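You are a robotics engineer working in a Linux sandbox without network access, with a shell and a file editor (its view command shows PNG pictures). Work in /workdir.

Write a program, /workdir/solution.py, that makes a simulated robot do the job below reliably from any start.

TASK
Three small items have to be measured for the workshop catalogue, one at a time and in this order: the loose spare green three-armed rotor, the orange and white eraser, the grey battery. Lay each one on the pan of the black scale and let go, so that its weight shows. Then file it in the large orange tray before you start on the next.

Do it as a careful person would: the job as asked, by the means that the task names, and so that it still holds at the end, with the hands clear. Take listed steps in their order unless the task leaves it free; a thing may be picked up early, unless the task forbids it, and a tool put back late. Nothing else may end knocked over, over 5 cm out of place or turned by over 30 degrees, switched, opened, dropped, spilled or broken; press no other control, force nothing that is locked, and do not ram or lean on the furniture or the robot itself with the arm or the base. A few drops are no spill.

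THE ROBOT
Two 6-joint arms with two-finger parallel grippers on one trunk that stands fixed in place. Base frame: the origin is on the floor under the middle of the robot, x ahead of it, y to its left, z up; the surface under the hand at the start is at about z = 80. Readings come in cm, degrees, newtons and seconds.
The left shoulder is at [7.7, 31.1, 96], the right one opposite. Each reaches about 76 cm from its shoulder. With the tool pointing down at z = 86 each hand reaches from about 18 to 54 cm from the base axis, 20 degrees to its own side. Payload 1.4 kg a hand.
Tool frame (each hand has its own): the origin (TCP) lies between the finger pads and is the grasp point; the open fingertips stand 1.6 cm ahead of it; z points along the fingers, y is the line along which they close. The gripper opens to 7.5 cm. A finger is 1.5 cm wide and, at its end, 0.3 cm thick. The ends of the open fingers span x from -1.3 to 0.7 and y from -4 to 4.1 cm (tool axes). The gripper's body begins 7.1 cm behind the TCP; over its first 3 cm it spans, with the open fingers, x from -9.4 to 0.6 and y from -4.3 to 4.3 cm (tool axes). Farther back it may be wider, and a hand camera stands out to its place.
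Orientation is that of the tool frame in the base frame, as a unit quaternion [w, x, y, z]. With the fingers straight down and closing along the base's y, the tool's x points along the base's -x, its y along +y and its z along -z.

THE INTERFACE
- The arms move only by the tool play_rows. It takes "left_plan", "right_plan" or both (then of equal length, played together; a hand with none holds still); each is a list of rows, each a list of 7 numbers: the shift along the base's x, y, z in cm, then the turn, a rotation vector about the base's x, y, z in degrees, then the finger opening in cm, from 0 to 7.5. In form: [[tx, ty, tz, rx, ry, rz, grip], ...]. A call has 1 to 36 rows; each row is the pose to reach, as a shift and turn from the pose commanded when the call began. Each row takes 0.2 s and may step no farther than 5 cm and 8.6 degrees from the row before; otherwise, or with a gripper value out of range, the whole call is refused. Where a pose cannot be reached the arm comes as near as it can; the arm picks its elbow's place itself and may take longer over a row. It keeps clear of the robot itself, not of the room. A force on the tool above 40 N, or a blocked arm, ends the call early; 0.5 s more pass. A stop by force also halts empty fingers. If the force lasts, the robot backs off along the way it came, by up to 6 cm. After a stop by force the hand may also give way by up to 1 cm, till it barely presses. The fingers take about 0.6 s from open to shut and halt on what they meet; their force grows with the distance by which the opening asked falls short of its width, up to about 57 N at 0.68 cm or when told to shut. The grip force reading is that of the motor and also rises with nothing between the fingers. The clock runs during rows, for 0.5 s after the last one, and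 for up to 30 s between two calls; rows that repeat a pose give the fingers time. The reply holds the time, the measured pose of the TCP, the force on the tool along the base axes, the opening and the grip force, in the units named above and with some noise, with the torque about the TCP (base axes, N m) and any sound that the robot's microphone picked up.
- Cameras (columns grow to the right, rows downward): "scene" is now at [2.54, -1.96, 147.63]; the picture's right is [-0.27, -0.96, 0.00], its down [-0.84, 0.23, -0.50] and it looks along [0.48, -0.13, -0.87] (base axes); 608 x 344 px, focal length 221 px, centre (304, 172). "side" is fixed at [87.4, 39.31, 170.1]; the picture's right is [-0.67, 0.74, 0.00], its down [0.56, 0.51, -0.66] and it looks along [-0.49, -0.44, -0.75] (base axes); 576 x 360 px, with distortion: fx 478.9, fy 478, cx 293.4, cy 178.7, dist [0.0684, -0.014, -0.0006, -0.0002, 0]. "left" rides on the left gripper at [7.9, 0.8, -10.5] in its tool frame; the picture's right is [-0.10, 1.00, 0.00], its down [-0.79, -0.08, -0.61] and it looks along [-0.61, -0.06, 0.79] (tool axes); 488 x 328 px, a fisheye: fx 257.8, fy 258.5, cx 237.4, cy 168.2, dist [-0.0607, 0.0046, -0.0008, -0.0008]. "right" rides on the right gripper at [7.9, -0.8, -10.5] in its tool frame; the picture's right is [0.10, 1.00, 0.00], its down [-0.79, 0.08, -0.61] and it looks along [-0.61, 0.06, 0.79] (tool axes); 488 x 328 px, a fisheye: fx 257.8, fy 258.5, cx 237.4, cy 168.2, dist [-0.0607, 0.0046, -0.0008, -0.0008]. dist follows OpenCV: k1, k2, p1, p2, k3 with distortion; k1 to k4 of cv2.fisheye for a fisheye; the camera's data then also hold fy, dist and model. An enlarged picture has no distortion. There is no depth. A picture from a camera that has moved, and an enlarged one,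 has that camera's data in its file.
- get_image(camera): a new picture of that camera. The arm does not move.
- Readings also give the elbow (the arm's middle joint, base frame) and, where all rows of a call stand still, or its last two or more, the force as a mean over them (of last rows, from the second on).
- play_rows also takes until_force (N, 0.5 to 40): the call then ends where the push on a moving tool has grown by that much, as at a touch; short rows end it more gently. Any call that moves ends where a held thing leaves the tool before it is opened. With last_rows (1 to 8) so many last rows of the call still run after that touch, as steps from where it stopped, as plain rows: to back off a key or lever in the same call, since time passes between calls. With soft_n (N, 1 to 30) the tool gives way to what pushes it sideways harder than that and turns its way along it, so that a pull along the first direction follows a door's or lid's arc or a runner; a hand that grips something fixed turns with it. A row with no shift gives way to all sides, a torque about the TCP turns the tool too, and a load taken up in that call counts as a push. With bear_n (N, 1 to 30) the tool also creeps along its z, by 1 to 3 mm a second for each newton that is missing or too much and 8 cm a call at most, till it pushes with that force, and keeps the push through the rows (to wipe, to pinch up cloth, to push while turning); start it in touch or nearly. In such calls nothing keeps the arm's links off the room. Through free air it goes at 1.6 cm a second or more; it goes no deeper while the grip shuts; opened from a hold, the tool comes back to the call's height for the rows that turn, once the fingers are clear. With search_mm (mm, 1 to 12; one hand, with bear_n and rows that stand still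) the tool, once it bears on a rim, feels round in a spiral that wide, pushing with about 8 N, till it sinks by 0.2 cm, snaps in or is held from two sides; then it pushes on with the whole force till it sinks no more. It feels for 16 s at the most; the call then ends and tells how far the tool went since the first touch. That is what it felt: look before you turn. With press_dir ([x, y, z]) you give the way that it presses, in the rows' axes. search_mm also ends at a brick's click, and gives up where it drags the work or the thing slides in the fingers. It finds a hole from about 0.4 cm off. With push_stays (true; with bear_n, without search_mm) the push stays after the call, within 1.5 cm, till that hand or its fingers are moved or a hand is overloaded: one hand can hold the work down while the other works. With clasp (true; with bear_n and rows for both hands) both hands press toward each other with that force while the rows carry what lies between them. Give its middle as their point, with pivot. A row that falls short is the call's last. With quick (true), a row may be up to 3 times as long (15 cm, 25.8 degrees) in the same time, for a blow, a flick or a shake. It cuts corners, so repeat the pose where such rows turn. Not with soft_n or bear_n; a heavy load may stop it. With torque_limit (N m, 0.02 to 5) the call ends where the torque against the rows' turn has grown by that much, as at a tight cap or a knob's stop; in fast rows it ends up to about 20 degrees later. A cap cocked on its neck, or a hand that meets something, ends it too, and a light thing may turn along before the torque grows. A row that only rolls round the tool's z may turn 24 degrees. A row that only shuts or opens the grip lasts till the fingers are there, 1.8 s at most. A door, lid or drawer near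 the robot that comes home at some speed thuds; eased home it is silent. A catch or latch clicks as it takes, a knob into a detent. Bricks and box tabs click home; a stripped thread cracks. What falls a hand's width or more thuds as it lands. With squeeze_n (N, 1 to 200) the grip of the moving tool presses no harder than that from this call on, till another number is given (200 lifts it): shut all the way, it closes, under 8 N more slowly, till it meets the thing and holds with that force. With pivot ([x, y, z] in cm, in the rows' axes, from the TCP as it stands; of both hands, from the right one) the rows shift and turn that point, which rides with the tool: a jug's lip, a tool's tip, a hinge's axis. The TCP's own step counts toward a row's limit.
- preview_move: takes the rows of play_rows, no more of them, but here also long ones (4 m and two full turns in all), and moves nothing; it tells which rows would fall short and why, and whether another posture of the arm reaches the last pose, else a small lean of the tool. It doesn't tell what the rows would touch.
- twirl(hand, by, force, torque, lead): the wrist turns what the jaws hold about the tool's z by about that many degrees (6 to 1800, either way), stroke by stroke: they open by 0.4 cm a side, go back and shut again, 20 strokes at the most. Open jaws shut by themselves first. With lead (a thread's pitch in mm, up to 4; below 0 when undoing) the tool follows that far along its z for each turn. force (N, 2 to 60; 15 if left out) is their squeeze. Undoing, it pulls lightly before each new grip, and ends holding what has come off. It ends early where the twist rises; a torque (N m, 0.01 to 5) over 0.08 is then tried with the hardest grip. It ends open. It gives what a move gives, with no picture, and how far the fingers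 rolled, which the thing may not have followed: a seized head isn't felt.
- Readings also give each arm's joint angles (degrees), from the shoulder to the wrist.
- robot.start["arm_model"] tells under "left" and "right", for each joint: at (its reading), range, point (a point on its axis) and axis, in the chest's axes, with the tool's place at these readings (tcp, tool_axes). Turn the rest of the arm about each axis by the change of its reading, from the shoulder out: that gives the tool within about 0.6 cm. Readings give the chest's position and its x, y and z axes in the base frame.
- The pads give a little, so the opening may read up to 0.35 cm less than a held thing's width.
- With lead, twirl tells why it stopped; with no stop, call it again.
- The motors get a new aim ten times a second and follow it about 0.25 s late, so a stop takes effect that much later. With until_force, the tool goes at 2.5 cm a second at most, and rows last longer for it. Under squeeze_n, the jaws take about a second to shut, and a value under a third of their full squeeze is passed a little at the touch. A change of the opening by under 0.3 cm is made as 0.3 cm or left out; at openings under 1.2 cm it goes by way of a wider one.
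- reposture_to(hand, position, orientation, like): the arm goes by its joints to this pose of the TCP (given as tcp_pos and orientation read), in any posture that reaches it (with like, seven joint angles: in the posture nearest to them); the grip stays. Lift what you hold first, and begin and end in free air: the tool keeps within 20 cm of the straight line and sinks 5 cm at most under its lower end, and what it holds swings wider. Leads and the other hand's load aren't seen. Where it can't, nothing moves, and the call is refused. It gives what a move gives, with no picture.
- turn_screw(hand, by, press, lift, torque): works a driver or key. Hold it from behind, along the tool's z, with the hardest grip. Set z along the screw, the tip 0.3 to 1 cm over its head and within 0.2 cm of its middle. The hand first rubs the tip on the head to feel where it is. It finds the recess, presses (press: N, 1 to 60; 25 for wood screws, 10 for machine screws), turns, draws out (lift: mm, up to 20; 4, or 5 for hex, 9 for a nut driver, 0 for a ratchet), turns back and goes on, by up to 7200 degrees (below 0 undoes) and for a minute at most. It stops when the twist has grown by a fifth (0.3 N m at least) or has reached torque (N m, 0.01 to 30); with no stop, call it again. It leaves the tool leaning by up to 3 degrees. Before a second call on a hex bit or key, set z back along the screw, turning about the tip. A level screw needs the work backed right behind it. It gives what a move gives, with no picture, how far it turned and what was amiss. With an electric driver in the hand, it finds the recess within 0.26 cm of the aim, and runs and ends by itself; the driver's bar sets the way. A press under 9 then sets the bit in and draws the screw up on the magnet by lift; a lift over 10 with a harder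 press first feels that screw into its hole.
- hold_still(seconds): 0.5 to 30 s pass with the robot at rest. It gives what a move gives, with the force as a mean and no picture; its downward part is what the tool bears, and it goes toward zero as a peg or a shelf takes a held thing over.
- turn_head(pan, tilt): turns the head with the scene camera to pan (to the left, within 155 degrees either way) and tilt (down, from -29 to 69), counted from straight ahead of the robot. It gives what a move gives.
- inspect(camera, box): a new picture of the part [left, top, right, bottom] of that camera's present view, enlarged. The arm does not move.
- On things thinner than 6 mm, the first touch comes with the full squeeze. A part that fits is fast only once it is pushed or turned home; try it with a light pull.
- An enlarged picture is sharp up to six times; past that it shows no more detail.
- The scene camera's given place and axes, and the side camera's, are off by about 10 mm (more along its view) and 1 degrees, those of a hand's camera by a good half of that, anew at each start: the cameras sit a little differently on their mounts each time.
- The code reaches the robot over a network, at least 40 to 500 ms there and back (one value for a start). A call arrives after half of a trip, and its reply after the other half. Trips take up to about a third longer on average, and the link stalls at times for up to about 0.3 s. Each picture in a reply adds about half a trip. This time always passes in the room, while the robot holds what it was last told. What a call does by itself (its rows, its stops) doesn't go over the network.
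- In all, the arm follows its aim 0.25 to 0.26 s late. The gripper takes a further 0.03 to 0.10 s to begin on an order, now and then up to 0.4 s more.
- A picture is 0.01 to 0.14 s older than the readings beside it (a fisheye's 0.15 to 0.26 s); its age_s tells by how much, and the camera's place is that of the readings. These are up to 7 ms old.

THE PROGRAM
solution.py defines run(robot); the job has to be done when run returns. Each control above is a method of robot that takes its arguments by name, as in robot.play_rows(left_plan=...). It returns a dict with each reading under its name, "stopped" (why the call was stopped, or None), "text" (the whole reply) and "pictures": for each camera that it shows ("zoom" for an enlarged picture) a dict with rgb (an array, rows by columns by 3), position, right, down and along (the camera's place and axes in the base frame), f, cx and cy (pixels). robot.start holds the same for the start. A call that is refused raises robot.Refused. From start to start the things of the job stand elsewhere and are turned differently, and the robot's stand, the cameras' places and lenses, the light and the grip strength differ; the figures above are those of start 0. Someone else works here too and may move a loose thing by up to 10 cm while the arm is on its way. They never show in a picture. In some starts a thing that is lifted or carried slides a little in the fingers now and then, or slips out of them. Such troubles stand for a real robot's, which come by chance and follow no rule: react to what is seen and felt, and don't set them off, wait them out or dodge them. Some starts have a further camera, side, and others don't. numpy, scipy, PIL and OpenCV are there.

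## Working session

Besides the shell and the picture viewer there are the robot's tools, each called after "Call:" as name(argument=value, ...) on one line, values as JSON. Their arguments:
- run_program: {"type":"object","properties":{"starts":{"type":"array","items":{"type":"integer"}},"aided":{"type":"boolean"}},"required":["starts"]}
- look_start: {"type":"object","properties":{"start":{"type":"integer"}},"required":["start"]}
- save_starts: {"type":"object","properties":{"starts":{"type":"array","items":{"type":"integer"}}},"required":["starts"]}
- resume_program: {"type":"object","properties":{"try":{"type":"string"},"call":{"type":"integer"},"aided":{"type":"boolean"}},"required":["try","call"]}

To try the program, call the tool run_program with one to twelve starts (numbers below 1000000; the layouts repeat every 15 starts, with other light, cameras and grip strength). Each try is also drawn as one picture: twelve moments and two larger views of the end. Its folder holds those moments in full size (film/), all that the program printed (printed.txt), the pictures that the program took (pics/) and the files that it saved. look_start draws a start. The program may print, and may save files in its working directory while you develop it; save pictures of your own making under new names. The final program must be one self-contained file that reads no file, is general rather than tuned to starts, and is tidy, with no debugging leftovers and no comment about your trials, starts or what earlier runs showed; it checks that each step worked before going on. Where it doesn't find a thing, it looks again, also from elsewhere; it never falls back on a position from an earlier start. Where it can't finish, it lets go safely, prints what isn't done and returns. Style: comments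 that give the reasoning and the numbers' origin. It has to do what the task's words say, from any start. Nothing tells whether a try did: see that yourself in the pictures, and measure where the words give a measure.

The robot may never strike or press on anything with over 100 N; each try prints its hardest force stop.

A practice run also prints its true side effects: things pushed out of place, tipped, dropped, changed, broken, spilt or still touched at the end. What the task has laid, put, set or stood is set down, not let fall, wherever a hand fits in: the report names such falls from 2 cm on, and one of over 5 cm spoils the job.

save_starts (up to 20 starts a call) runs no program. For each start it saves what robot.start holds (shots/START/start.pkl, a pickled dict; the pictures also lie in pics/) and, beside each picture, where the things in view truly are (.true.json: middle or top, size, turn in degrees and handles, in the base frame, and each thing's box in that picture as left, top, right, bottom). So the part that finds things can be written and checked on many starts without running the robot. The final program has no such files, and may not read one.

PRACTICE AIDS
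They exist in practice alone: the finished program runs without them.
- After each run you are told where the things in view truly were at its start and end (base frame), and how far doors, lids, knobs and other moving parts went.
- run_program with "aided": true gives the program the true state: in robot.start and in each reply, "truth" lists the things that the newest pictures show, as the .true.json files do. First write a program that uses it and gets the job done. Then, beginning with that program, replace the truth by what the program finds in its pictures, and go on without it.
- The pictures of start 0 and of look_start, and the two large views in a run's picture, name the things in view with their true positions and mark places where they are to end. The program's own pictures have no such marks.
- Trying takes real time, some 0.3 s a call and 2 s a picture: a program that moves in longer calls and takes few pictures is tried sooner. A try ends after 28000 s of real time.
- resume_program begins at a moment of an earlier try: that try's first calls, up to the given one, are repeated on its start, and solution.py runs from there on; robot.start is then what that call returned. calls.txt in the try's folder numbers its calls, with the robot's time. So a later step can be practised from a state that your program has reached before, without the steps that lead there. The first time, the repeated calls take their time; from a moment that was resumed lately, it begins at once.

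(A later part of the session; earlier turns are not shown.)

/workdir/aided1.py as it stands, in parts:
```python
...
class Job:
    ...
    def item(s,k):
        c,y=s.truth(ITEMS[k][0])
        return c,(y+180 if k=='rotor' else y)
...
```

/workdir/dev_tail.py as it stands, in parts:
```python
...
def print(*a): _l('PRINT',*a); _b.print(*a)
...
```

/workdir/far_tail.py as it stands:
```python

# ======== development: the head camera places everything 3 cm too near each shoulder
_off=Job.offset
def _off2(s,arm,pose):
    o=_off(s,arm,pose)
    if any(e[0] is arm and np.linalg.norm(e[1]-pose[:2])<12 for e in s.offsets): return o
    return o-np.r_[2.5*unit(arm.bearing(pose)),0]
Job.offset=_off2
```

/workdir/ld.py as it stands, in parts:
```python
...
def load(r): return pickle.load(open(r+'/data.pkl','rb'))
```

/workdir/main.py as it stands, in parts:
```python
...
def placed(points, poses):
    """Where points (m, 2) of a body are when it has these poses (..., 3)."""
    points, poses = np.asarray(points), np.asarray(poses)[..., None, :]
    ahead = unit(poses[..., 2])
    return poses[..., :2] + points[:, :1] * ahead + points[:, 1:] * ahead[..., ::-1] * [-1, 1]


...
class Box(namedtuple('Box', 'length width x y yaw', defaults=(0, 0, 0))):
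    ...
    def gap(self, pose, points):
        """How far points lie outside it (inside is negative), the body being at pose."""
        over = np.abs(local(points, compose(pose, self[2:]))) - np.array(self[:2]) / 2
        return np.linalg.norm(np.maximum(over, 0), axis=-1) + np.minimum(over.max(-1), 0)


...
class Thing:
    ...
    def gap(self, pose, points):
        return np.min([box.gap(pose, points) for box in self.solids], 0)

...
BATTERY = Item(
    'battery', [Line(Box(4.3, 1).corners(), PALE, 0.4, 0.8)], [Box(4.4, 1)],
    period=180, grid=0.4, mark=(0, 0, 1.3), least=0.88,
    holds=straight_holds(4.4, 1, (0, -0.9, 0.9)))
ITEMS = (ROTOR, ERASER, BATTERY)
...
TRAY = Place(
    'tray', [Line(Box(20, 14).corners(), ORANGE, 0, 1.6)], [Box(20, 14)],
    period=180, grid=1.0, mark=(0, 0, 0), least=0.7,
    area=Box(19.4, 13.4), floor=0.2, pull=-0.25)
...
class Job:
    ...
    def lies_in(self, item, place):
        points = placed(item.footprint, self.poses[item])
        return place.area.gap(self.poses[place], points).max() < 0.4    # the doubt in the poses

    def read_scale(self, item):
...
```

Call:
run_program(starts=[1000,1008,1012], aided=true)

```text
start 1000: the program ran to its end; ended at 474 s after 389 calls; force stops 0; side effects: none; picture: runs/017_start1000/film.png
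truly, at the start (base frame, cm): spare printed rotor without magnets middle [49.7, 27.2, 80.5], turned -68.0 degrees; bench scale pan top [42.3, 4.7, 81.8], turned -90.0 degrees; orange block tray top [48.5, -30.2, 80.2], turned -102.0 degrees; eraser middle [34.3, 20.0, 80.6], turned -102.0 degrees; grey battery middle [35.2, 36.5, 80.5], turned -96.0 degrees; bench scale tare button middle [31.9, -0.8, 81.9], slid to -0.0 (shut 0.0, open 0.2); bench scale middle [40.5, 4.7, 80.9], turned -90.0 degrees; orange battery middle [57.7, 32.0, 80.7], turned -86.0 degrees; yellow battery tray middle [59.5, 29.7, 80.5], turned -84.0 degrees; orange battery middle [60.8, 32.0, 80.7], turned -98.0 degrees; pencil middle [52.8, 49.5, 80.4], turned -85.0 degrees; green ball middle [58.8, 17.7, 81.1], turned -90.0 degrees; blue ball middle [59.3, 15.2, 81.1], turned -90.0 degrees; orange block tray middle [48.5, -30.2, 80.8], turned -102.0 degrees; wooden ball dish middle [60.5, 16.7, 81.1], turned -90.0 degrees; silver ball middle [61.4, 18.1, 81.1], turned -90.0 degrees
truly, at the end (base frame, cm): spare printed rotor without magnets middle [45.6, -32.8, 80.7], turned 166.0 degrees; bench scale pan top [42.3, 4.7, 81.8], turned -90.0 degrees; orange block tray top [47.5, -30.0, 80.2], turned -103.0 degrees; eraser middle [48.1, -24.2, 80.8], turned 17.0 degrees; grey battery middle [49.7, -27.9, 80.7], turned -179.0 degrees; pencil middle [52.8, 49.5, 80.4], turned -85.0 degrees; orange block tray middle [47.5, -30.0, 80.8], turned -103.0 degrees; catch tile middle [65.0, -49.0, 88.6], turned -90.0 degrees; riser block middle [65.0, -49.0, 87.6], turned -30.0 degrees; riser block middle [65.0, -49.0, 86.6], turned -90.0 degrees; riser block middle [65.0, -49.0, 85.6],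 turned -90.0 degrees; orange battery middle [57.7, 32.0, 80.7], turned -86.0 degrees; riser block middle [65.0, -49.0, 84.6], turned -90.0 degrees; riser block middle [65.0, -49.0, 83.6], turned -30.0 degrees; red release key middle [63.1, -62.1, 83.3], slid to -0.0 (shut 0.0, open 0.5); riser block middle [65.0, -49.0, 82.6], turned -30.0 degrees
truly, parts that move: bench scale tare button slides from 0 (shut) to 2 (open) mm: -0 at the start, -0 to -0 on the way, -0 at the end; yellow release key slides from 0 (shut) to 5 (open) mm: -0 at the start, -0 to -0 on the way, -0 at the end; red release key slides from 0 (shut) to 5 (open) mm: -0 at the start, -0 to -0 on the way, -0 at the end; test key slides from 0 (shut) to 3 (open) mm: -0 at the start, -0 to -0 on the way, -0 at the end; green lever turns from 0 (shut) to 360 (open) degrees: -0 at the start, -0 to -0 on the way, -0 at the end
Looking again: the rotor is not where it was expected.
Looking again: the rotor is not where it was expected.
All three items are weighed and filed.

start 1008: the program ran to its end; ended at 451 s after 314 calls; force stops 0; side effects: none; picture: runs/017_start1008/film.png
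truly, at the start (base frame, cm): spare printed rotor without magnets middle [38.5, 23.1, 80.5], turned -26.0 degrees; bench scale pan top [39.0, 5.0, 81.8], turned -90.0 degrees; orange block tray top [41.1, -29.0, 80.2], turned -105.0 degrees; eraser middle [31.2, 22.0, 80.6], turned -90.0 degrees; grey battery middle [29.4, 33.0, 80.5], turned -110.0 degrees; bench scale tare button middle [28.6, -0.5, 81.9], slid to -0.0 (shut 0.0, open 0.2); bench scale middle [37.2, 5.0, 80.9], turned -90.0 degrees; green ball middle [55.5, 18.0, 81.1], turned -90.0 degrees; orange battery middle [54.4, 32.3, 80.7], turned -86.0 degrees; blue ball middle [56.0, 15.5, 81.1], turned -90.0 degrees; yellow battery tray middle [56.2, 30.0, 80.5], turned -84.0 degrees; wooden ball dish middle [57.2, 17.0, 81.1], turned -90.0 degrees; silver ball middle [58.1, 18.4, 81.1], turned -90.0 degrees; orange battery middle [57.5, 32.3, 80.7], turned -98.0 degrees; red ball middle [58.6, 15.7, 81.1], turned -90.0 degrees; orange block tray middle [41.1, -29.0, 80.8], turned -105.0 degrees
truly, at the end (base frame, cm): spare printed rotor without magnets middle [37.0, -32.6, 80.7], turned 163.0 degrees; bench scale pan top [39.0, 5.0, 81.8], turned -90.0 degrees; orange block tray top [41.1, -29.0, 80.2], turned -105.0 degrees; eraser middle [40.8, -25.0, 80.8], turned -16.0 degrees; grey battery middle [40.0, -30.7, 80.7], turned 178.0 degrees; pencil middle [52.8, 54.5, 80.4], turned -85.0 degrees; orange block tray middle [41.1, -29.0, 80.8], turned -105.0 degrees; orange battery middle [54.4, 32.3, 80.7], turned -86.0 degrees; red release key middle [63.1, -57.1, 83.3], slid to -0.0 (shut 0.0, open 0.5); orange battery middle [57.5, 32.3, 80.7], turned -98.0 degrees; catch tile middle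 [65.0, -44.0, 88.6], turned -90.0 degrees; yellow battery tray middle [56.2, 30.0, 80.5], turned -84.0 degrees; riser block middle [65.0, -44.0, 87.6], turned -30.0 degrees; riser block middle [65.0, -44.0, 86.6], turned -90.0 degrees; riser block middle [65.0, -44.0, 85.6], turned -90.0 degrees; riser block middle [65.0, -44.0, 84.6], turned -90.0 degrees
truly, parts that move: bench scale tare button slides from 0 (shut) to 2 (open) mm: -0 at the start, -0 to -0 on the way, -0 at the end; red release key slides from 0 (shut) to 5 (open) mm: -0 at the start, -0 to -0 on the way, -0 at the end; test key slides from 0 (shut) to 3 (open) mm: -0 at the start, -0 to -0 on the way, -0 at the end; green lever turns from 0 (shut) to 360 (open) degrees: -0 at the start, -0 to -0 on the way, -0 at the end
Looking again: the rotor is not where it was expected.
Looking again: the rotor is gone from under the hand.
Looking again: the rotor is not where it was expected.
All three items are weighed and filed.

start 1012: the program ran to its end; ended at 428 s after 327 calls; force stops 0; side effects: none; picture: runs/017_start1012/film.png
truly, at the start (base frame, cm): spare printed rotor without magnets middle [53.2, 18.5, 80.5], turned -49.0 degrees; bench scale pan top [47.3, 1.8, 81.8], turned -90.0 degrees; orange block tray top [54.9, -23.8, 80.2], turned 2.0 degrees; eraser middle [42.3, 15.5, 80.6], turned -53.0 degrees; grey battery middle [34.9, 17.9, 80.5], turned 0.0 degrees; bench scale tare button middle [36.9, -3.7, 81.9], slid to -0.0 (shut 0.0, open 0.2); bench scale middle [45.5, 1.8, 80.9], turned -90.0 degrees; orange block tray middle [54.9, -23.8, 80.8], turned 2.0 degrees; green ball middle [63.8, 14.8, 81.1], turned -90.0 degrees; orange battery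 middle [62.7, 29.1, 80.7], turned -86.0 degrees; blue ball middle [64.3, 12.3, 81.1], turned -90.0 degrees; medium rail middle [70.0, -11.0, 81.8], turned -90.0 degrees; ball lift middle [70.0, -20.1, 85.6], turned -90.0 degrees; yellow battery tray middle [64.5, 26.8, 80.5], turned -84.0 degrees; wooden ball dish middle [65.5, 13.8, 81.1], turned -90.0 degrees; start tile middle [70.0, -2.0, 82.5], turned -90.0 degrees
truly, at the end (base frame, cm): spare printed rotor without magnets middle [46.7, -23.9, 81.6], turned -179.0 degrees; bench scale pan top [47.3, 1.8, 81.8], turned -90.0 degrees; orange block tray top [54.9, -23.8, 80.2], turned 2.0 degrees; eraser middle [54.7, -24.4, 80.8], turned 2.0 degrees; grey battery middle [56.4, -19.8, 80.7], turned 1.0 degrees; pencil middle [57.8, 54.5, 80.4], turned -85.0 degrees; orange block tray middle [54.9, -23.8, 80.8], turned 2.0 degrees
truly, parts that move: bench scale tare button slides from 0 (shut) to 2 (open) mm: -0 at the start, -0 to -0 on the way, -0 at the end; red release key slides from 0 (shut) to 5 (open) mm: -0 at the start, -0 to -0 on the way, -0 at the end; yellow release key slides from 0 (shut) to 5 (open) mm: -0 at the start, -0 to -0 on the way, -0 at the end; test key slides from 0 (shut) to 3 (open) mm: -0 at the start, -0 to -0 on the way, -0 at the end; green lever turns from 0 (shut) to 360 (open) degrees: -0 at the start, -0 to -0 on the way, -0 at the end
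Looking again: the rotor is not where it was expected.
Looking again: the left arm stopped: stopped in row 1 (left hand): the held thing left the tool; the commanded pose is now the measured one.
Looking again: the rotor is not where it was expected.
All three items are weighed and filed.
```

View /workdir/runs/017_start1012/film.png

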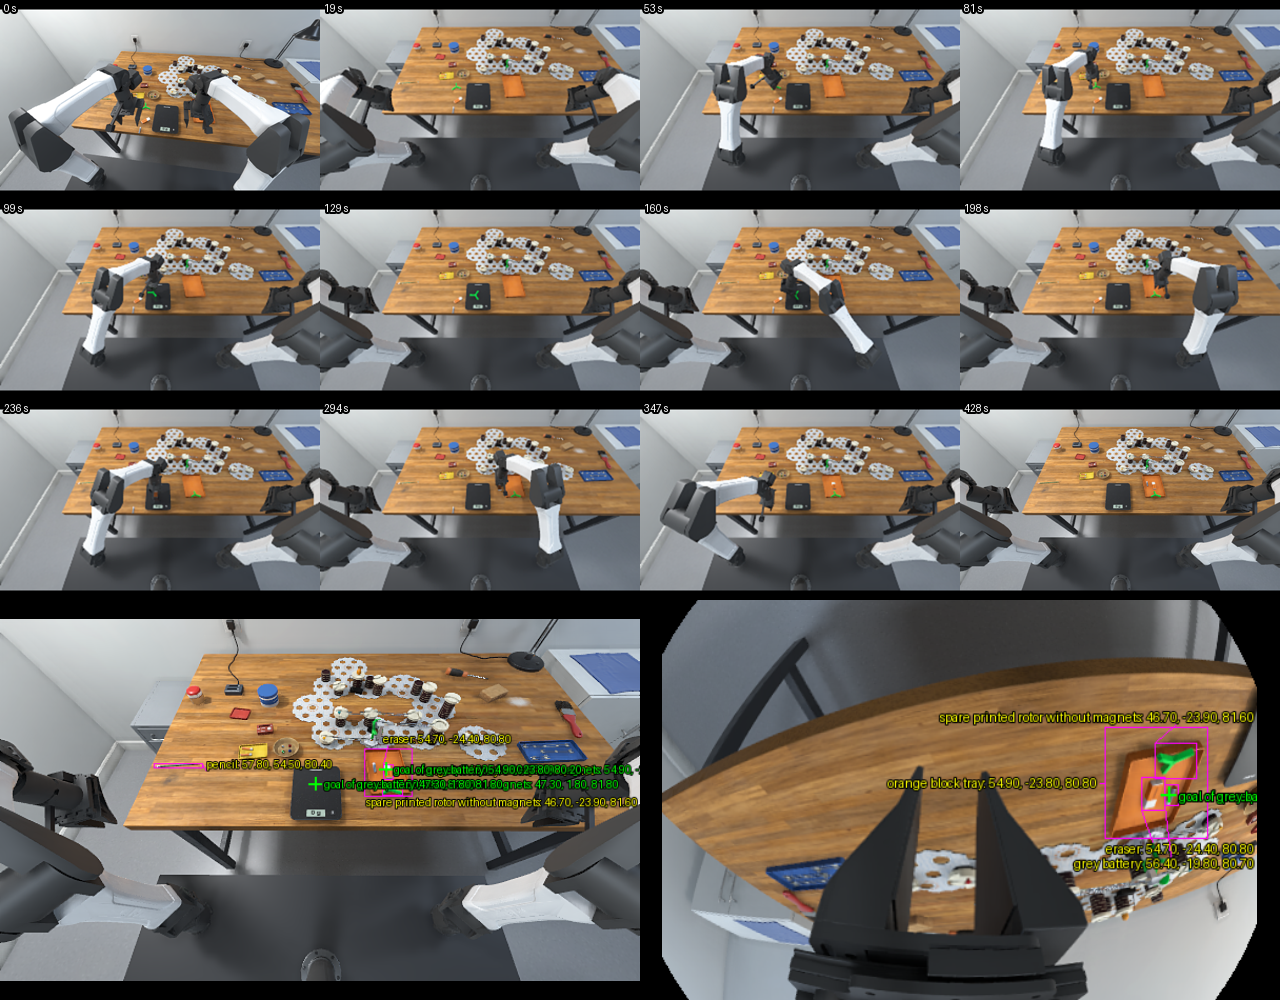

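```bash
cd /workdir && cat runs/017_start1012/log.txt | cut -c1-220; sed -n 630,665p main.py; python3 - <<'E'
import pickle,glob
for d in sorted(glob.glob('runs/017_*')):
    T=pickle.load(open(d+'/trace.pkl','rb'))
    print(d,[min(r[s+'_joint angles'][3] for k,r in T) for s in('left','right')], max(max(abs(x) for x in r[s+'_wrist_force']) for k,r in T for s in('left','right')))
E
```

```text
  13.1    grip 0.0 -> 0.0 z 94.09
  13.1 calibrate left True [0.07, -0.22] #0
  19.4    grip 0.0 -> 0.0 z 93.88
  19.4 calibrate right True [-0.08, 0.24] #1
  22.8 search 6.4s call 15 {'scale': 0.86, 'tray': 1.0, 'rotor': 1.0, 'eraser': 1.0, 'battery': 1.0}
  22.8        rotor [52.45, 16.87, 10.44] vs known None true [53.2, 18.5, 80.5, -49.0, 0.0]
  22.8        eraser [41.3, 14.57, 307.57] vs known None true [42.3, 15.5, 80.6, -53.0, 0.0]
  22.8        battery [34.14, 17.0, -1.29] vs known None true [34.9, 17.9, 80.5, 0.0, 0.0]
  22.8 PLAN 0.3s rotor scale cost 0.46 left lean 15 hold [-1.0, 1.73, 300.0, 0.7, 0.0] margin 1.4 spot [45.95, 0.82, 30.0] local [1.8, 0.0, 31.65]
  34.1    find rotor left #5 1.12 [53.79, 17.96, 11.0] d [3.74, 0.41, 0.57]
  34.1 PRINT Looking again: the rotor is not where it was expected.
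  37.6 search 5.9s call 22 {'scale': 1.06, 'tray': 1.18, 'rotor': 1.12, 'eraser': 1.18, 'battery': 1.18}
  37.6        rotor [52.46, 16.86, 10.14] vs known [-3.75, -0.49, -0.86] true [53.2, 18.5, 80.5, -49.0, 0.0]
  37.6        eraser [41.29, 14.58, 307.57] vs known [-0.0, 0.01, 0.0] true [42.3, 15.5, 80.6, -53.0, 0.0]
  37.6        battery [34.12, 17.0, -1.46] vs known [-0.02, -0.0, -0.16] true [34.9, 17.9, 80.5, 0.0, 0.0]
  37.6 PLAN 0.3s rotor scale cost 0.87 left lean 15 hold [-1.0, 1.73, 300.0, 0.7, 0.0] margin 1.4 spot [45.97, 0.79, 30.0] local [1.8, 0.0, 31.97]
  48.4    find rotor left #9 1.12 [53.67, 18.06, 11.07] d [3.62, 0.52, 0.93]
  51.1    find rotor left #10 1.08 [53.79, 18.25, 12.84] d [0.12, 0.18, 1.77]
  57.3    landed [0.39, 0.23, 2.22] z 0.93 elbow 73.1
  57.3    find rotor left #11 0.87 [53.36, 18.37, 10.19] d [-0.43, 0.12, -2.65]
  59.6 PRINT Looking again: the left arm stopped: stopped in row 1 (left hand): the held thing left the tool; the commanded pose is now the measured one.
  65.5 search 5.7s call 42 {'scale': 1.05, 'tray': 1.18, 'rotor': 1.18, 'eraser': 1.18, 'battery': 1.18}
  65.5        rotor [52.99, 17.31, 9.57] vs known [0.53, 0.45, -0.58] true [53.7, 18.9, 80.5, -50.0, 0.0]
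  65.5        eraser [41.3, 14.57, 307.57] vs known [0.01, -0.01, 0.0] true [42.3, 15.5, 80.6, -53.0, 0.0]
  65.5        battery [34.12, 16.99, -1.68] vs known [0.0, -0.01, -0.22] true [34.9, 17.9, 80.5, 0.0, 0.0]
  65.5 PLAN 0.3s rotor scale cost 1.62 left lean 15 hold [2.0, 0.0, 0.0, 0.7, 0.0] margin 1.4 spot [45.9, 0.9, 330.0] local [1.8, 0.0, -28.4]
  76.5    find rotor left #15 1.18 [53.9, 18.29, 9.37] d [0.01, -0.53, -0.2]
  79.7    find rotor left #16 1.18 [53.78, 18.17, 9.76] d [-0.12, -0.12, 0.39]
  90.0    landed [-0.1, 0.05, 0.55] z 0.3 elbow 58.8
  90.0    find rotor left #17 1.18 [54.38, 18.19, 9.39] d [0.6, 0.03, -0.38]
  92.8    grip 0.0 -> 0.69 z 80.25
  92.8    picked offset [1.39, 0.88, 0.0] sag 0.3 tip [55.67, 18.61, 80.25] true [53.7, 19.2, 80.5, -51.0, 0.0]
 100.6    find scale scene #18 0.95 [44.38, 1.32, 0.4] d [0.28, 0.37, 2.0]
 112.2    landed [-0.35, 0.0, 0.24] z 0.37 elbow 69.6
 116.0    grip 2.29 -> 2.31 z 82.3
 122.1 search 5.9s call 88 {'scale': 1.06, 'tray': 1.18, 'rotor': 1.18, 'eraser': 1.18, 'battery': 1.18}
 122.1        rotor [44.34, 3.09, 89.29] vs known [-1.56, 2.2, -0.71] true [45.4, 4.5, 82.3, -91.0, 0.0]
 122.1        eraser [41.3, 14.58, 307.4] vs known [-0.0, 0.01, -0.17] true [42.3, 15.5, 80.6, -53.0, 0.0]
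 122.1        battery [34.14, 17.0, -1.6] vs known [0.02, 0.01, 0.08] true [34.9, 17.9, 80.5, 0.0, 0.0]
 122.1    find display scene #22 1.18 [35.99, 1.27, 0.03] d [0.33, 0.1, 1.78]
 122.1    weight shows True
 122.1 PLAN 0.3s rotor tray cost 1.92 right lean 22 hold [2.0, 0.0, 0.0, 0.7, 0.0] margin 1.4 spot [48.73, -25.07, 0.0] local [-5.0, -1.0, -1.99]
 134.6    find rotor right #23 1.12 [45.76, 5.27, 89.91] d [2.43, 2.3, 0.62]
 134.6 PRINT Looking again: the rotor is not where it was expected.
 139.7 search 5.8s call 96 {'scale': 1.05, 'tray': 1.18, 'rotor': 1.12, 'eraser': 1.18, 'battery': 1.18}
 139.7        rotor [44.32, 3.09, 89.33] vs known [-2.41, -2.33, -0.58] true [45.4, 4.5, 82.3, -91.0, 0.0]
 139.7        eraser [41.3, 14.58, 307.56] vs known [0.01, -0.0, 0.16] true [42.3, 15.5, 80.6, -53.0, 0.0]
 139.7        battery [34.13, 16.99, -2.17] vs known [-0.01, -0.01, -0.57] true [34.9, 17.9, 80.5, 0.0, 0.0]
 139.7 PLAN 0.3s rotor tray cost 2.32 right lean 22 hold [2.0, 0.0, 0.0, 0.7, 0.0] margin 1.4 spot [48.71, -25.09, 0.0] local [-5.0, -1.0, -1.93]
 151.8    find rotor right #27 1.12 [45.83, 5.39, 90.0] d [2.5, 2.43, 0.67]
 155.2    find rotor right #28 1.18 [45.4, 5.53, 90.64] d [-0.43, 0.14, 0.64]
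 165.4    landed [0.0, 0.01, 0.28] z 1.1 elbow 39.8
 165.4    find rotor right #29 1.17 [45.31, 4.78, 90.63] d [-0.09, -0.76, -0.01]
 168.3    grip 0.0 -> 0.69 z 82.89
 168.3    picked offset [0.98, 1.69, 0.0] sag 1.1 tip [45.67, 7.84, 82.89] true [45.9, 4.6, 82.4, -89.0, 3.0]
 177.9    find tray scene #30 0.9 [53.73, -23.94, 1.37] d [0.05, -0.02, -0.55]
 189.3    landed [-0.12, 0.05, 0.34] z 1.79 elbow 102.3
 196.6    grip 2.29 -> 2.29 z 82.2
 202.0 search 6.3s call 147 {'scale': 1.06, 'tray': 1.11, 'rotor': 0.98, 'eraser': 1.18, 'battery': 1.18}
 202.0        rotor [45.79, -24.3, 1.87] vs known [-2.93, 0.79, 1.87] true [46.7, -23.9, 81.6, -179.0, 18.0]
 202.0        eraser [41.3, 14.57, 307.59] vs known [0.0, -0.01, 0.03] true [42.3, 15.5, 80.6, -53.0, 0.0]
 202.0        battery [34.13, 16.98, -1.89] vs known [-0.0, -0.01, 0.28] true [34.9, 17.9, 80.5, 0.0, 0.0]
 202.0 PLAN 0.3s eraser scale cost 0.91 left lean 15 hold [0.0, 0.0, 0.0, 2.2, 0.0] margin 1.4 spot [45.94, 0.82, 0.0] local [1.8, 0.0, 2.02]
 213.5    find eraser left #34 1.11 [42.16, 15.72, 304.7] d [-0.04, -0.35, -2.89]
 216.0    find eraser left #35 1.18 [42.29, 15.57, 304.25] d [0.13, -0.15, -0.46]
 225.2    landed [-0.0, -0.04, -0.59] z 0.19 elbow 103.8
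 225.2    find eraser left #36 1.0 [42.4, 15.4, 304.04] d [0.11, -0.17, -0.2]
 228.2    grip 0.0 -> 2.12 z 80.19
 228.2    picked offset [1.1, 0.83, 0.0] sag 0.19 tip [42.26, 15.6, 80.19] true [42.4, 15.5, 80.6, -56.0, 0.0]
 236.2    find scale scene #37 1.01 [44.37, 0.98, 357.6] d [0.23, 0.1, -0.38]
 246.6    landed [-0.42, 0.28, 0.05] z 0.29 elbow 72.4
 250.9    grip 3.72 -> 3.74 z 82.21
 257.1 search 6.0s call 191 {'scale': 1.05, 'tray': 1.11, 'rotor': 1.04, 'eraser': 1.14, 'battery': 1.18}
 257.1        rotor [45.78, -24.31, 2.06] vs known [-0.0, -0.01, 0.19] true [46.7, -23.9, 81.6, -179.0, 18.0]
 257.1        eraser [43.97, 2.75, -0.8] vs known [-1.97, 1.93, -0.8] true [45.1, 3.4, 82.4, 0.0, 0.0]
 257.1        battery [34.14, 17.02, -1.67] vs known [0.02, 0.03, 0.22] true [34.9, 17.9, 80.5, 0.0, 0.0]
 257.1    find display scene #41 1.18 [35.99, 1.27, 0.25] d [0.31, 0.14, 2.2]
 257.1    weight shows True
 257.1 PLAN 1.5s eraser tray cost 2.86 right lean 22 hold [0.0, 0.0, 0.0, 2.2, 0.0] margin 1.4 spot [57.31, -25.83, 0.0] local [4.0, -2.0, -1.78]
 270.6    find eraser right #42 1.18 [44.93, 4.73, 1.17] d [-0.02, 0.29, 1.98]
 273.1    find eraser right #43 1.15 [44.93, 4.74, 0.89] d [-0.01, 0.01, -0.28]
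 285.3    landed [-0.23, -0.07, 0.08] z 1.13 elbow 60.6
 285.3    find eraser right #44 1.11 [44.84, 4.61, 0.43] d [-0.08, -0.13, -0.46]
 288.2    grip 0.0 -> 2.12 z 82.89
 288.2    picked offset [0.87, 1.85, 0.0] sag 1.13 tip [45.17, 4.95, 82.89] true [45.1, 3.6, 82.4, 2.0, 0.0]
 297.7    find tray scene #45 0.86 [53.64, -23.91, 1.9] d [0.4, 0.04, 0.12]
 307.1    landed [-0.09, -0.01, -0.16] z 0.84 elbow 79.3
 313.4    grip 3.72 -> 3.74 z 81.34
 319.2 search 6.2s call 241 {'scale': 1.06, 'tray': 1.1, 'rotor': 1.04, 'eraser': 0.98, 'battery': 1.18}
 319.2        rotor [45.79, -24.31, 1.96] vs known [0.0, -0.0, -0.1] true [46.7, -23.9, 81.6, -179.0, 18.0]
 319.2        eraser [53.18, -24.46, 0.82] vs known [-4.13, 1.37, 0.82] true [54.7, -24.4, 80.8, 2.0, 0.0]
 319.2        battery [34.14, 16.99, -1.93] vs known [-0.0, -0.02, -0.26] true [34.9, 17.9, 80.5, 0.0, 0.0]
 319.2 PLAN 0.3s battery scale cost 0.85 left lean 15 hold [0.0, 0.0, 0.0, 1.0, 0.0] margin 1.4 spot [45.95, 0.83, 0.0] local [1.8, 0.0, 1.92]
 330.1    find battery left #49 1.18 [35.01, 18.08, 0.85] d [-0.23, 0.26, 2.79]
 332.5    find battery left #50 1.17 [35.23, 18.17, -1.9] d [0.21, 0.09, -2.75]
 341.6    landed [-0.04, 0.01, -2.76] z 0.16 elbow 125.0
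 341.6    find battery left #51 1.08 [35.02, 18.01, 0.77] d [-0.2, -0.16, 2.67]
 344.5    grip 0.0 -> 0.92 z 80.14
 344.5    picked offset [0.88, 1.01, 0.0] sag 0.16 tip [35.23, 18.3, 80.14] true [34.9, 18.2, 80.6, 1.0, 13.0]
 352.3    find scale scene #52 1.01 [44.37, 0.95, 357.25] d [0.22, 0.06, -0.83]
 361.8    landed [-0.24, 0.23, 0.36] z 0.27 elbow 71.7
 367.1    grip 2.5 -> 2.52 z 82.43
 373.2 search 6.3s call 285 {'scale': 1.06, 'tray': 1.12, 'rotor': 1.04, 'eraser': 1.04, 'battery': 1.18}
 373.2        rotor [45.78, -24.3, 1.8] vs known [-0.0, 0.01, -0.17] true [46.7, -23.9, 81.6, -179.0, 18.0]
 373.2        eraser [53.18, -24.46, 0.94] vs known [0.0, -0.0, 0.11] true [54.7, -24.4, 80.8, 2.0, 0.0]
 373.2        battery [43.52, 2.49, -0.97] vs known [-2.43, 1.66, -0.97] true [44.6, 3.1, 82.3, 0.0, 36.0]
 373.2    find display scene #56 1.18 [35.99, 1.28, 0.14] d [0.29, 0.1, 2.33]
 373.2    weight shows True
 373.2 PLAN 1.6s battery tray cost 2.76 right lean 22 hold [0.0, 0.0, 0.0, 1.0, 0.0] margin 1.4 spot [58.28, -20.78, 0.0] local [5.0, 3.0, -1.78]
 387.2    find battery right #57 1.18 [44.96, 4.53, -1.9] d [0.57, 0.19, -0.93]
 389.7    find battery right #58 1.18 [44.71, 4.3, -2.26] d [-0.25, -0.22, -0.37]
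 397.8    landed [0.27, 0.16, -0.44] z 1.05 elbow 60.7
 397.8    find battery right #59 1.08 [44.89, 4.26, -1.88] d [0.18, -0.04, 0.38]
 400.6    grip 0.0 -> 0.92 z 82.86
 400.6    picked offset [1.37, 1.77, 0.0] sag 1.05 tip [44.57, 4.27, 82.86] true [44.6, 3.2, 82.3, -1.0, 45.0]
 409.5    find tray scene #60 0.91 [53.68, -23.94, 1.81] d [0.3, -0.01, 0.03]
 417.8    landed [-0.09, -0.02, -0.11] z 0.89 elbow 70.3
 421.2    grip 2.52 -> 2.52 z 81.49
 427.2 search 6.7s call 327 {'scale': 1.04, 'tray': 1.11, 'rotor': 1.04, 'eraser': 1.04, 'battery': 1.12}
 427.2        rotor [45.79, -24.32, 2.03] vs known [0.0, -0.02, 0.24] true [46.7, -23.9, 81.6, -179.0, 18.0]
 427.2        eraser [53.18, -24.46, 0.92] vs known [-0.0, 0.0, -0.01] true [54.7, -24.4, 80.8, 2.0, 0.0]
 427.2        battery [55.1, -19.92, 2.05] vs known [-3.17, 0.85, 2.05] true [56.4, -19.8, 80.7, 1.0, 45.0]
 427.2 PRINT All three items are weighed and filed.
            return [(self.zoom(camera, middle, BENCH, 37), middle) for middle in middles]

        yield tiles('scene'), 0
        # The side and hand cameras see more that looks alike, so more is asked of them.
        if 'side' in self.cameras:
            yield tiles('side'), 0.1
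        for arm in self.arms:
            views = []
            for y in (35, 10):
                arm.go(np.array([36, y * arm.outward, 0]), BENCH + 15, LEANS[0])
                views.append((arm.view(half=0.8), np.array([42, y * arm.outward])))
            arm.park()
            yield views, 0.1
        # A thing that has fallen may lie on its side or lean, and then fits less well.
        yield tiles('scene'), -0.15

    def search(self, views, doubt):
        seen = {}
        for thing in (SCALE, TRAY) + ITEMS:
            floor = (lambda points: floor_under(points, seen)) if thing in ITEMS else flat(BENCH)
            decoy = compose(seen[SCALE], LOGO) if thing is BATTERY and SCALE in seen else None
            known = self.known.get(thing)
            score, pose = max((thing.find(view, middle, 30, floor, known, decoy)
                               for view, middle in views), key=lambda result: result[0])
            if score < thing.least + doubt:
                continue
            # A poor fit counts only near where the thing was last seen or left.
            if score >= thing.least or known is not None and thing.close(pose, known, ASTRAY, 360):
                seen[thing] = pose
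        return seen

    def survey(self):
        """Find the scale, the tray and the item whose turn it is, and the others if they show."""
        needed = [SCALE, TRAY] + [item for item in ITEMS if item not in self.filed][:1]
        self.poses = found = {}
        for views, doubt in self.viewpoints():
runs/017_start1000 [74.1, 46.1] 15.1
runs/017_start1008 [91.3, 50.2] 12.7
runs/017_start1012 [40.1, 32.4] 15.5
```

```bash
cd /workdir && cat > t15.py <<'E'
import pickle,glob,sys,numpy as np
from main import *
N=dict(rotor='spare printed rotor without magnets',eraser='eraser',battery='grey battery',scale='bench scale',tray='orange block tray')
rows=[]
for d in sorted(glob.glob('runs/*')):
    try: D=pickle.load(open(d+'/data.pkl','rb'))
    except Exception as e: continue
    # group by call number bursts
    groups={}
    for e in D:
        if e['cam']!='scene': continue
        if not any(f['radius']>=25 for f in e['fits']): continue
        groups.setdefault(round(e['t'] or 0,0),[]).append(e)
    last=None
    for t,es in groups.items():
        best={}
        for e in es:
            for f in e['fits']:
                if f['pose'] is not None and f['score']>best.get(f['name'],(0,))[0]: best[f['name']]=(f['score'],f['pose'])
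        tr=es[-1]['truth']
        if 'tray' not in best: continue
        for it in ITEMS:
            if it.name not in best or best[it.name][0]<it.least: continue
            g=TRAY.area.gap(best['tray'][1],placed(it.footprint,best[it.name][1])).max()
            if g>2: continue
            tg=np.nan;tilt=np.nan
            if tr:
                T={x['name']:x for x in tr}
                if N[it.name] in T and N['tray'] in T:
                    a=T[N[it.name]];b=T[N['tray']]
                    pa=np.r_[(a.get('centre') or a['top'])[:2],best[it.name][1][2]-best['tray'][1][2]+b['yaw']+round((best['tray'][1][2]-b['yaw'])/180)*180]
                    pb=np.r_[(b.get('centre') or b['top'])[:2],b['yaw']]
                    tg=TRAY.area.gap(pb,placed(it.footprint,pa)).max();tilt=a.get('tilt',0)
            rows.append((d,t,it.name,g,tg,tilt))
import collections
seen={}
for r in rows: seen[(r[0],r[2],round(r[3]*2))]=r
R=list(seen.values())
for r in sorted(R,key=lambda r:-r[3])[:30]: print(r[0],r[1],r[2],*np.round(r[3:],2))
for it in ITEMS:
    e=np.array([r[3]-r[4] for r in R if r[2]==it.name and np.isfinite(r[4])]); g=np.array([r[3] for r in R if r[2]==it.name])
    print(it.name,len(e),'err mean/sd/min/max',np.round([e.mean(),e.std(),e.min(),e.max()],2),'gap pct',np.round(np.percentile(g,[0,10,50,90,100]),2))
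E
python3 t15.py
```

```text
Traceback (most recent call last):
  File "/workdir/t15.py", line 11, in <module>
    if e['cam']!='scene': continue
       ~^^^^^^^
KeyError: 'cam'
```

```bash
cd /workdir && sed -i "s/if e\['cam'\]!='scene': continue/if not isinstance(e,dict) or e.get('cam')!='scene' or 'fits' not in e: continue/" t15.py && python3 t15.py; ls runs | cut -c1-3 | uniq -c
```

```text
runs/012_start54 262.0 rotor 1.56 2.36 18.0
runs/016_start1003 880.0 battery 1.54 1.36 157.0
runs/009_start16 274.0 eraser 1.5 -2.25 0.0
runs/010_start44 172.0 rotor 0.89 0.66 16.0
runs/016_start1003 805.0 battery 0.86 1.4 113.0
runs/015_start1009 417.0 eraser 0.85 1.61 180.0
runs/017_start1000 176.0 rotor 0.64 0.56 16.0
runs/010_start37 436.0 battery 0.49 0.73 1.0
runs/016_start1003 1723.0 battery 0.34 1.42 67.0
runs/016_start1003 1678.0 battery 0.16 1.42 67.0
runs/017_start1012 427.0 rotor 0.09 0.69 18.0
runs/015_start1009 1367.0 rotor 0.01 -0.47 0.0
runs/016_start1013 869.0 eraser -0.3 -1.06 180.0
runs/015_start1000 892.0 rotor -0.36 0.42 0.0
runs/015_start1006 422.0 eraser -0.42 -1.19 154.0
runs/017_start1008 450.0 rotor -0.64 -1.38 0.0
runs/010_start37 436.0 eraser -0.65 -0.73 0.0
runs/011_start48 480.0 rotor -0.65 -1.33 0.0
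runs/015_start1003 956.0 rotor -0.72 -0.22 0.0
runs/008_start10 392.0 eraser -0.77 -0.64 0.0
runs/015_start1009 417.0 rotor -0.79 -1.36 0.0
runs/008_start0 359.0 eraser -0.84 -0.96 0.0
runs/010_start37 490.0 eraser -0.88 -0.96 0.0
runs/008_start7 365.0 battery -0.89 -0.95 63.0
runs/007_start0 1058.0 rotor -0.99 -1.57 0.0
runs/008_start4 366.0 rotor -1.0 -1.92 0.0
runs/011_start45 518.0 eraser -1.08 -0.79 0.0
runs/010_start44 658.0 rotor -1.12 -1.07 0.0
runs/016_start1009 1479.0 eraser -1.17 -1.11 180.0
runs/012_start56 647.0 rotor -1.19 -0.56 0.0
rotor 53 err mean/sd/min/max [-0.05  0.57 -0.84  0.92] gap pct [-3.19 -2.8  -1.91 -0.41  1.56]
eraser 54 err mean/sd/min/max [ 0.    0.65 -2.02  3.75] gap pct [-5.06 -3.13 -2.18 -0.79  1.5 ]
battery 41 err mean/sd/min/max [-0.03  0.3  -1.26  0.33] gap pct [-4.15 -3.97 -2.81  0.16  1.54]
      1 002
      3 003
      3 004
      2 005
     10 006
      2 007
      6 008
      9 009
      6 010
      4 011
      4 012
      8 013
     10 014
      4 015
      4 016
      3 017
```

```bash
cd /workdir && python3 - <<'E'
s=open('main.py').read()
old='''        points = placed(item.footprint, self.poses[item])
        return place.area.gap(self.poses[place], points).max() < 0.4    # the doubt in the poses
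'''
new='''        # An end that is propped on the tray's near rim is seen 0.5 cm farther in than it is.
        # So only the battery, which may roll up to a wall, is allowed the doubt in the poses.
        allowed = 0.4 if item is BATTERY else -0.1
        points = placed(item.footprint, self.poses[item])
        return place.area.gap(self.poses[place], points).max() < allowed
'''
assert old in s
open('main.py','w').write(s.replace(old,new))
E
cat edge_tail.py; cat main.py dev_tail.py far_tail.py > solution.py
```

```text
# ======== development: things fall on the scale's edge or the tray's rim
_E=dict(left=dict(rotor=1,eraser=3,battery=2))
_lay=Job.lay
def _lay3(s,item,plan,place):
    if 'rng' not in _E: _E['rng']=np.random.default_rng(int(abs(s.robot.start['right_tcp_pos'][0]*1000)))
    g=_E['rng']; arm=plan.arm
    if _E['left'][item.name]==0 or (place is SCALE and _E.get(item.name)): return _lay(s,item,plan,place)
    _E['left'][item.name]-=1; _E[item.name]=1
    which=SCALE if place is SCALE or g.random()<.5 else TRAY
    box=which.solids[0]; P=s.poses[which]; best=None
    c=box.corners(); a=s.poses[item][:2]; b=plan.spot[:2]
    for p,q in zip(c[:-1],c[1:]):
        for sh in np.linspace(.25,.75,7):
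            n=(q-p)[::-1]*[1,-1]/np.linalg.norm(q-p); loc=p+sh*(q-p)+n*g.uniform(-.1,.5)*(1 if which is SCALE else g.choice([-1,1]))
            w=placed([loc],P)[0]; d=np.linalg.norm(w-a)+np.linalg.norm(w-b)+g.uniform(0,2)
            if w[0]<30 or which is SCALE and (abs(n[0])>.5 or (n[1]>0)!=(place is SCALE)): continue
            for turn in (0,180):
                yaw=P[2]+np.degrees(np.arctan2(*(q-p)[::-1]))+turn+g.uniform(-12,12)
                aim=compose(np.r_[w,yaw],plan.hold); k=d+3*arm.strain(aim)
                if (best is None or k<best[0]) and np.isfinite(k): best=k,aim,loc
    if best is None: return _lay(s,item,plan,place)
    _,aim,loc=best; aim=aim+s.offset(arm,aim); arm.convey(aim,plan.lean)
    s.zoom('scene',aim,BENCH,34); ti=_truth(item.name); tp=_truth(which.name)
    if ti is not None and tp is not None:
        T=np.r_[tp[:2],P[2]]
        if which is SCALE: T=compose(T,[-1.8,0,0])
        err=placed([loc],T)[0]-ti[:2]; aim=arm.pose()+np.r_[err*1.1,0]; arm.convey(aim,plan.lean)
    arm.grip(arm.width()+1.5); arm.rise(BENCH+7); arm.grip(0)
    s.known[item]=compose(arm.pose()-s.offset(arm,arm.pose()),relative(np.zeros(3),np.array(plan.hold)))
    _l('DROP',item.name,which.name,loc); raise Setback('simulated drop')
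Job.lay=_lay3
```

Call:
run_program(starts=[1012], aided=true)

```text
start 1012: the program ran to its end; ended at 437 s after 326 calls; force stops 0; side effects: none; picture: runs/018_start1012/film.png
truly, at the start (base frame, cm): spare printed rotor without magnets middle [53.2, 18.5, 80.5], turned -49.0 degrees; bench scale pan top [47.3, 1.8, 81.8], turned -90.0 degrees; orange block tray top [54.9, -23.8, 80.2], turned 2.0 degrees; eraser middle [42.3, 15.5, 80.6], turned -53.0 degrees; grey battery middle [34.9, 17.9, 80.5], turned 0.0 degrees; bench scale tare button middle [36.9, -3.7, 81.9], slid to -0.0 (shut 0.0, open 0.2); bench scale middle [45.5, 1.8, 80.9], turned -90.0 degrees; orange block tray middle [54.9, -23.8, 80.8], turned 2.0 degrees; green ball middle [63.8, 14.8, 81.1], turned -90.0 degrees; orange battery middle [62.7, 29.1, 80.7], turned -86.0 degrees; blue ball middle [64.3, 12.3, 81.1], turned -90.0 degrees; medium rail middle [70.0, -11.0, 81.8], turned -90.0 degrees; ball lift middle [70.0, -20.1, 85.6], turned -90.0 degrees; yellow battery tray middle [64.5, 26.8, 80.5], turned -84.0 degrees; wooden ball dish middle [65.5, 13.8, 81.1], turned -90.0 degrees; start tile middle [70.0, -2.0, 82.5], turned -90.0 degrees
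truly, at the end (base frame, cm): spare printed rotor without magnets middle [49.5, -23.9, 80.7], turned -105.0 degrees; bench scale pan top [47.3, 1.8, 81.8], turned -90.0 degrees; orange block tray top [54.9, -23.8, 80.2], turned 2.0 degrees; eraser middle [56.7, -25.5, 80.8], turned 1.0 degrees; grey battery middle [56.6, -20.5, 80.7], turned 1.0 degrees; pencil middle [57.8, 54.5, 80.4], turned -85.0 degrees; orange block tray middle [54.9, -23.8, 80.8], turned 2.0 degrees
truly, parts that move: bench scale tare button slides from 0 (shut) to 2 (open) mm: -0 at the start, -0 to -0 on the way, -0 at the end; red release key slides from 0 (shut) to 5 (open) mm: -0 at the start, -0 to -0 on the way, -0 at the end; yellow release key slides from 0 (shut) to 5 (open) mm: -0 at the start, -0 to -0 on the way, -0 at the end; green lever turns from 0 (shut) to 360 (open) degrees: -0 at the start, -0 to -0 on the way, -0 at the end
Looking again: the rotor is not where it was expected.
Looking again: the rotor is not where it was expected.
Looking again: the rotor is gone from under the hand.
Looking again: the rotor is not where it was expected.
All three items are weighed and filed.
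```

```bash
cd /workdir && grep -n -B6 -A3 "gone" runs/018_start1012/log.txt | cut -c1-200; echo; grep -n -B4 -A1 "gone" runs/017_start1008/log.txt | cut -c1-200; cat main.py dev_tail.py edge_tail.py > solution.py
```

```text
36- 113.9        rotor [44.31, 2.76, 29.72] vs known [-1.94, -2.92, -1.3] true [44.7, 3.7, 82.3, -30.0, 0.0]
37- 113.9        eraser [41.31, 14.58, 307.94] vs known [-0.01, 0.02, 0.12] true [42.3, 15.5, 80.6, -53.0, 0.0]
38- 113.9        battery [34.12, 17.01, -2.55] vs known [-0.04, -0.02, 0.16] true [34.9, 17.9, 80.5, 0.0, 0.0]
39- 113.9 PLAN 0.6s rotor tray cost 1.55 right lean 22 hold [2.0, 0.0, 0.0, 0.7, 0.0] margin 1.4 spot [48.7, -25.06, 0.0] local [-5.0, -1.0, -1.77]
40- 126.1    find rotor right #21 1.12 [46.11, 4.98, 29.65] d [2.23, 2.9, -0.07]
41- 128.7    find rotor right #22 0.44 [46.82, 1.97, 79.56] d [0.71, -3.02, 49.92]
42: 128.7 PRINT Looking again: the rotor is gone from under the hand.
43- 135.2 search 6.1s call 89 {'scale': 1.04, 'tray': 1.18, 'rotor': 1.12, 'eraser': 1.18, 'battery': 1.18}
44- 135.2        rotor [47.47, -1.77, 31.86] vs known [3.16, -4.53, 2.14] true [47.9, -0.9, 82.3, -28.0, 0.0]
45- 135.2        eraser [41.29, 14.58, 307.82] vs known [-0.02, 0.0, -0.12] true [42.3, 15.5, 80.6, -53.0, 0.0]

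15-  39.5        battery [28.5, 32.65, 70.07] vs known [-0.0, 0.0, 0.11] true [29.4, 33.0, 80.5, -110.0, 0.0]
16-  39.5 PLAN 0.3s rotor scale cost 0.57 left lean 15 hold [2.0, 0.0, 0.0, 0.7, 0.0] margin 1.4 spot [38.13, 4.75, 315.0] local [1.8, 0.0, -45.16]
17-  50.6    find rotor left #9 1.12 [38.99, 22.68, 34.08] d [3.1, -0.36, -0.31]
18-  53.5    find rotor left #10 0.34 [40.38, 25.92, 42.54] d [1.39, 3.24, 8.45]
19:  53.5 PRINT Looking again: the rotor is gone from under the hand.
20-  59.3 search 5.8s call 34 {'scale': 1.05, 'tray': 1.17, 'rotor': 1.12, 'eraser': 1.02, 'battery': 1.18}
```

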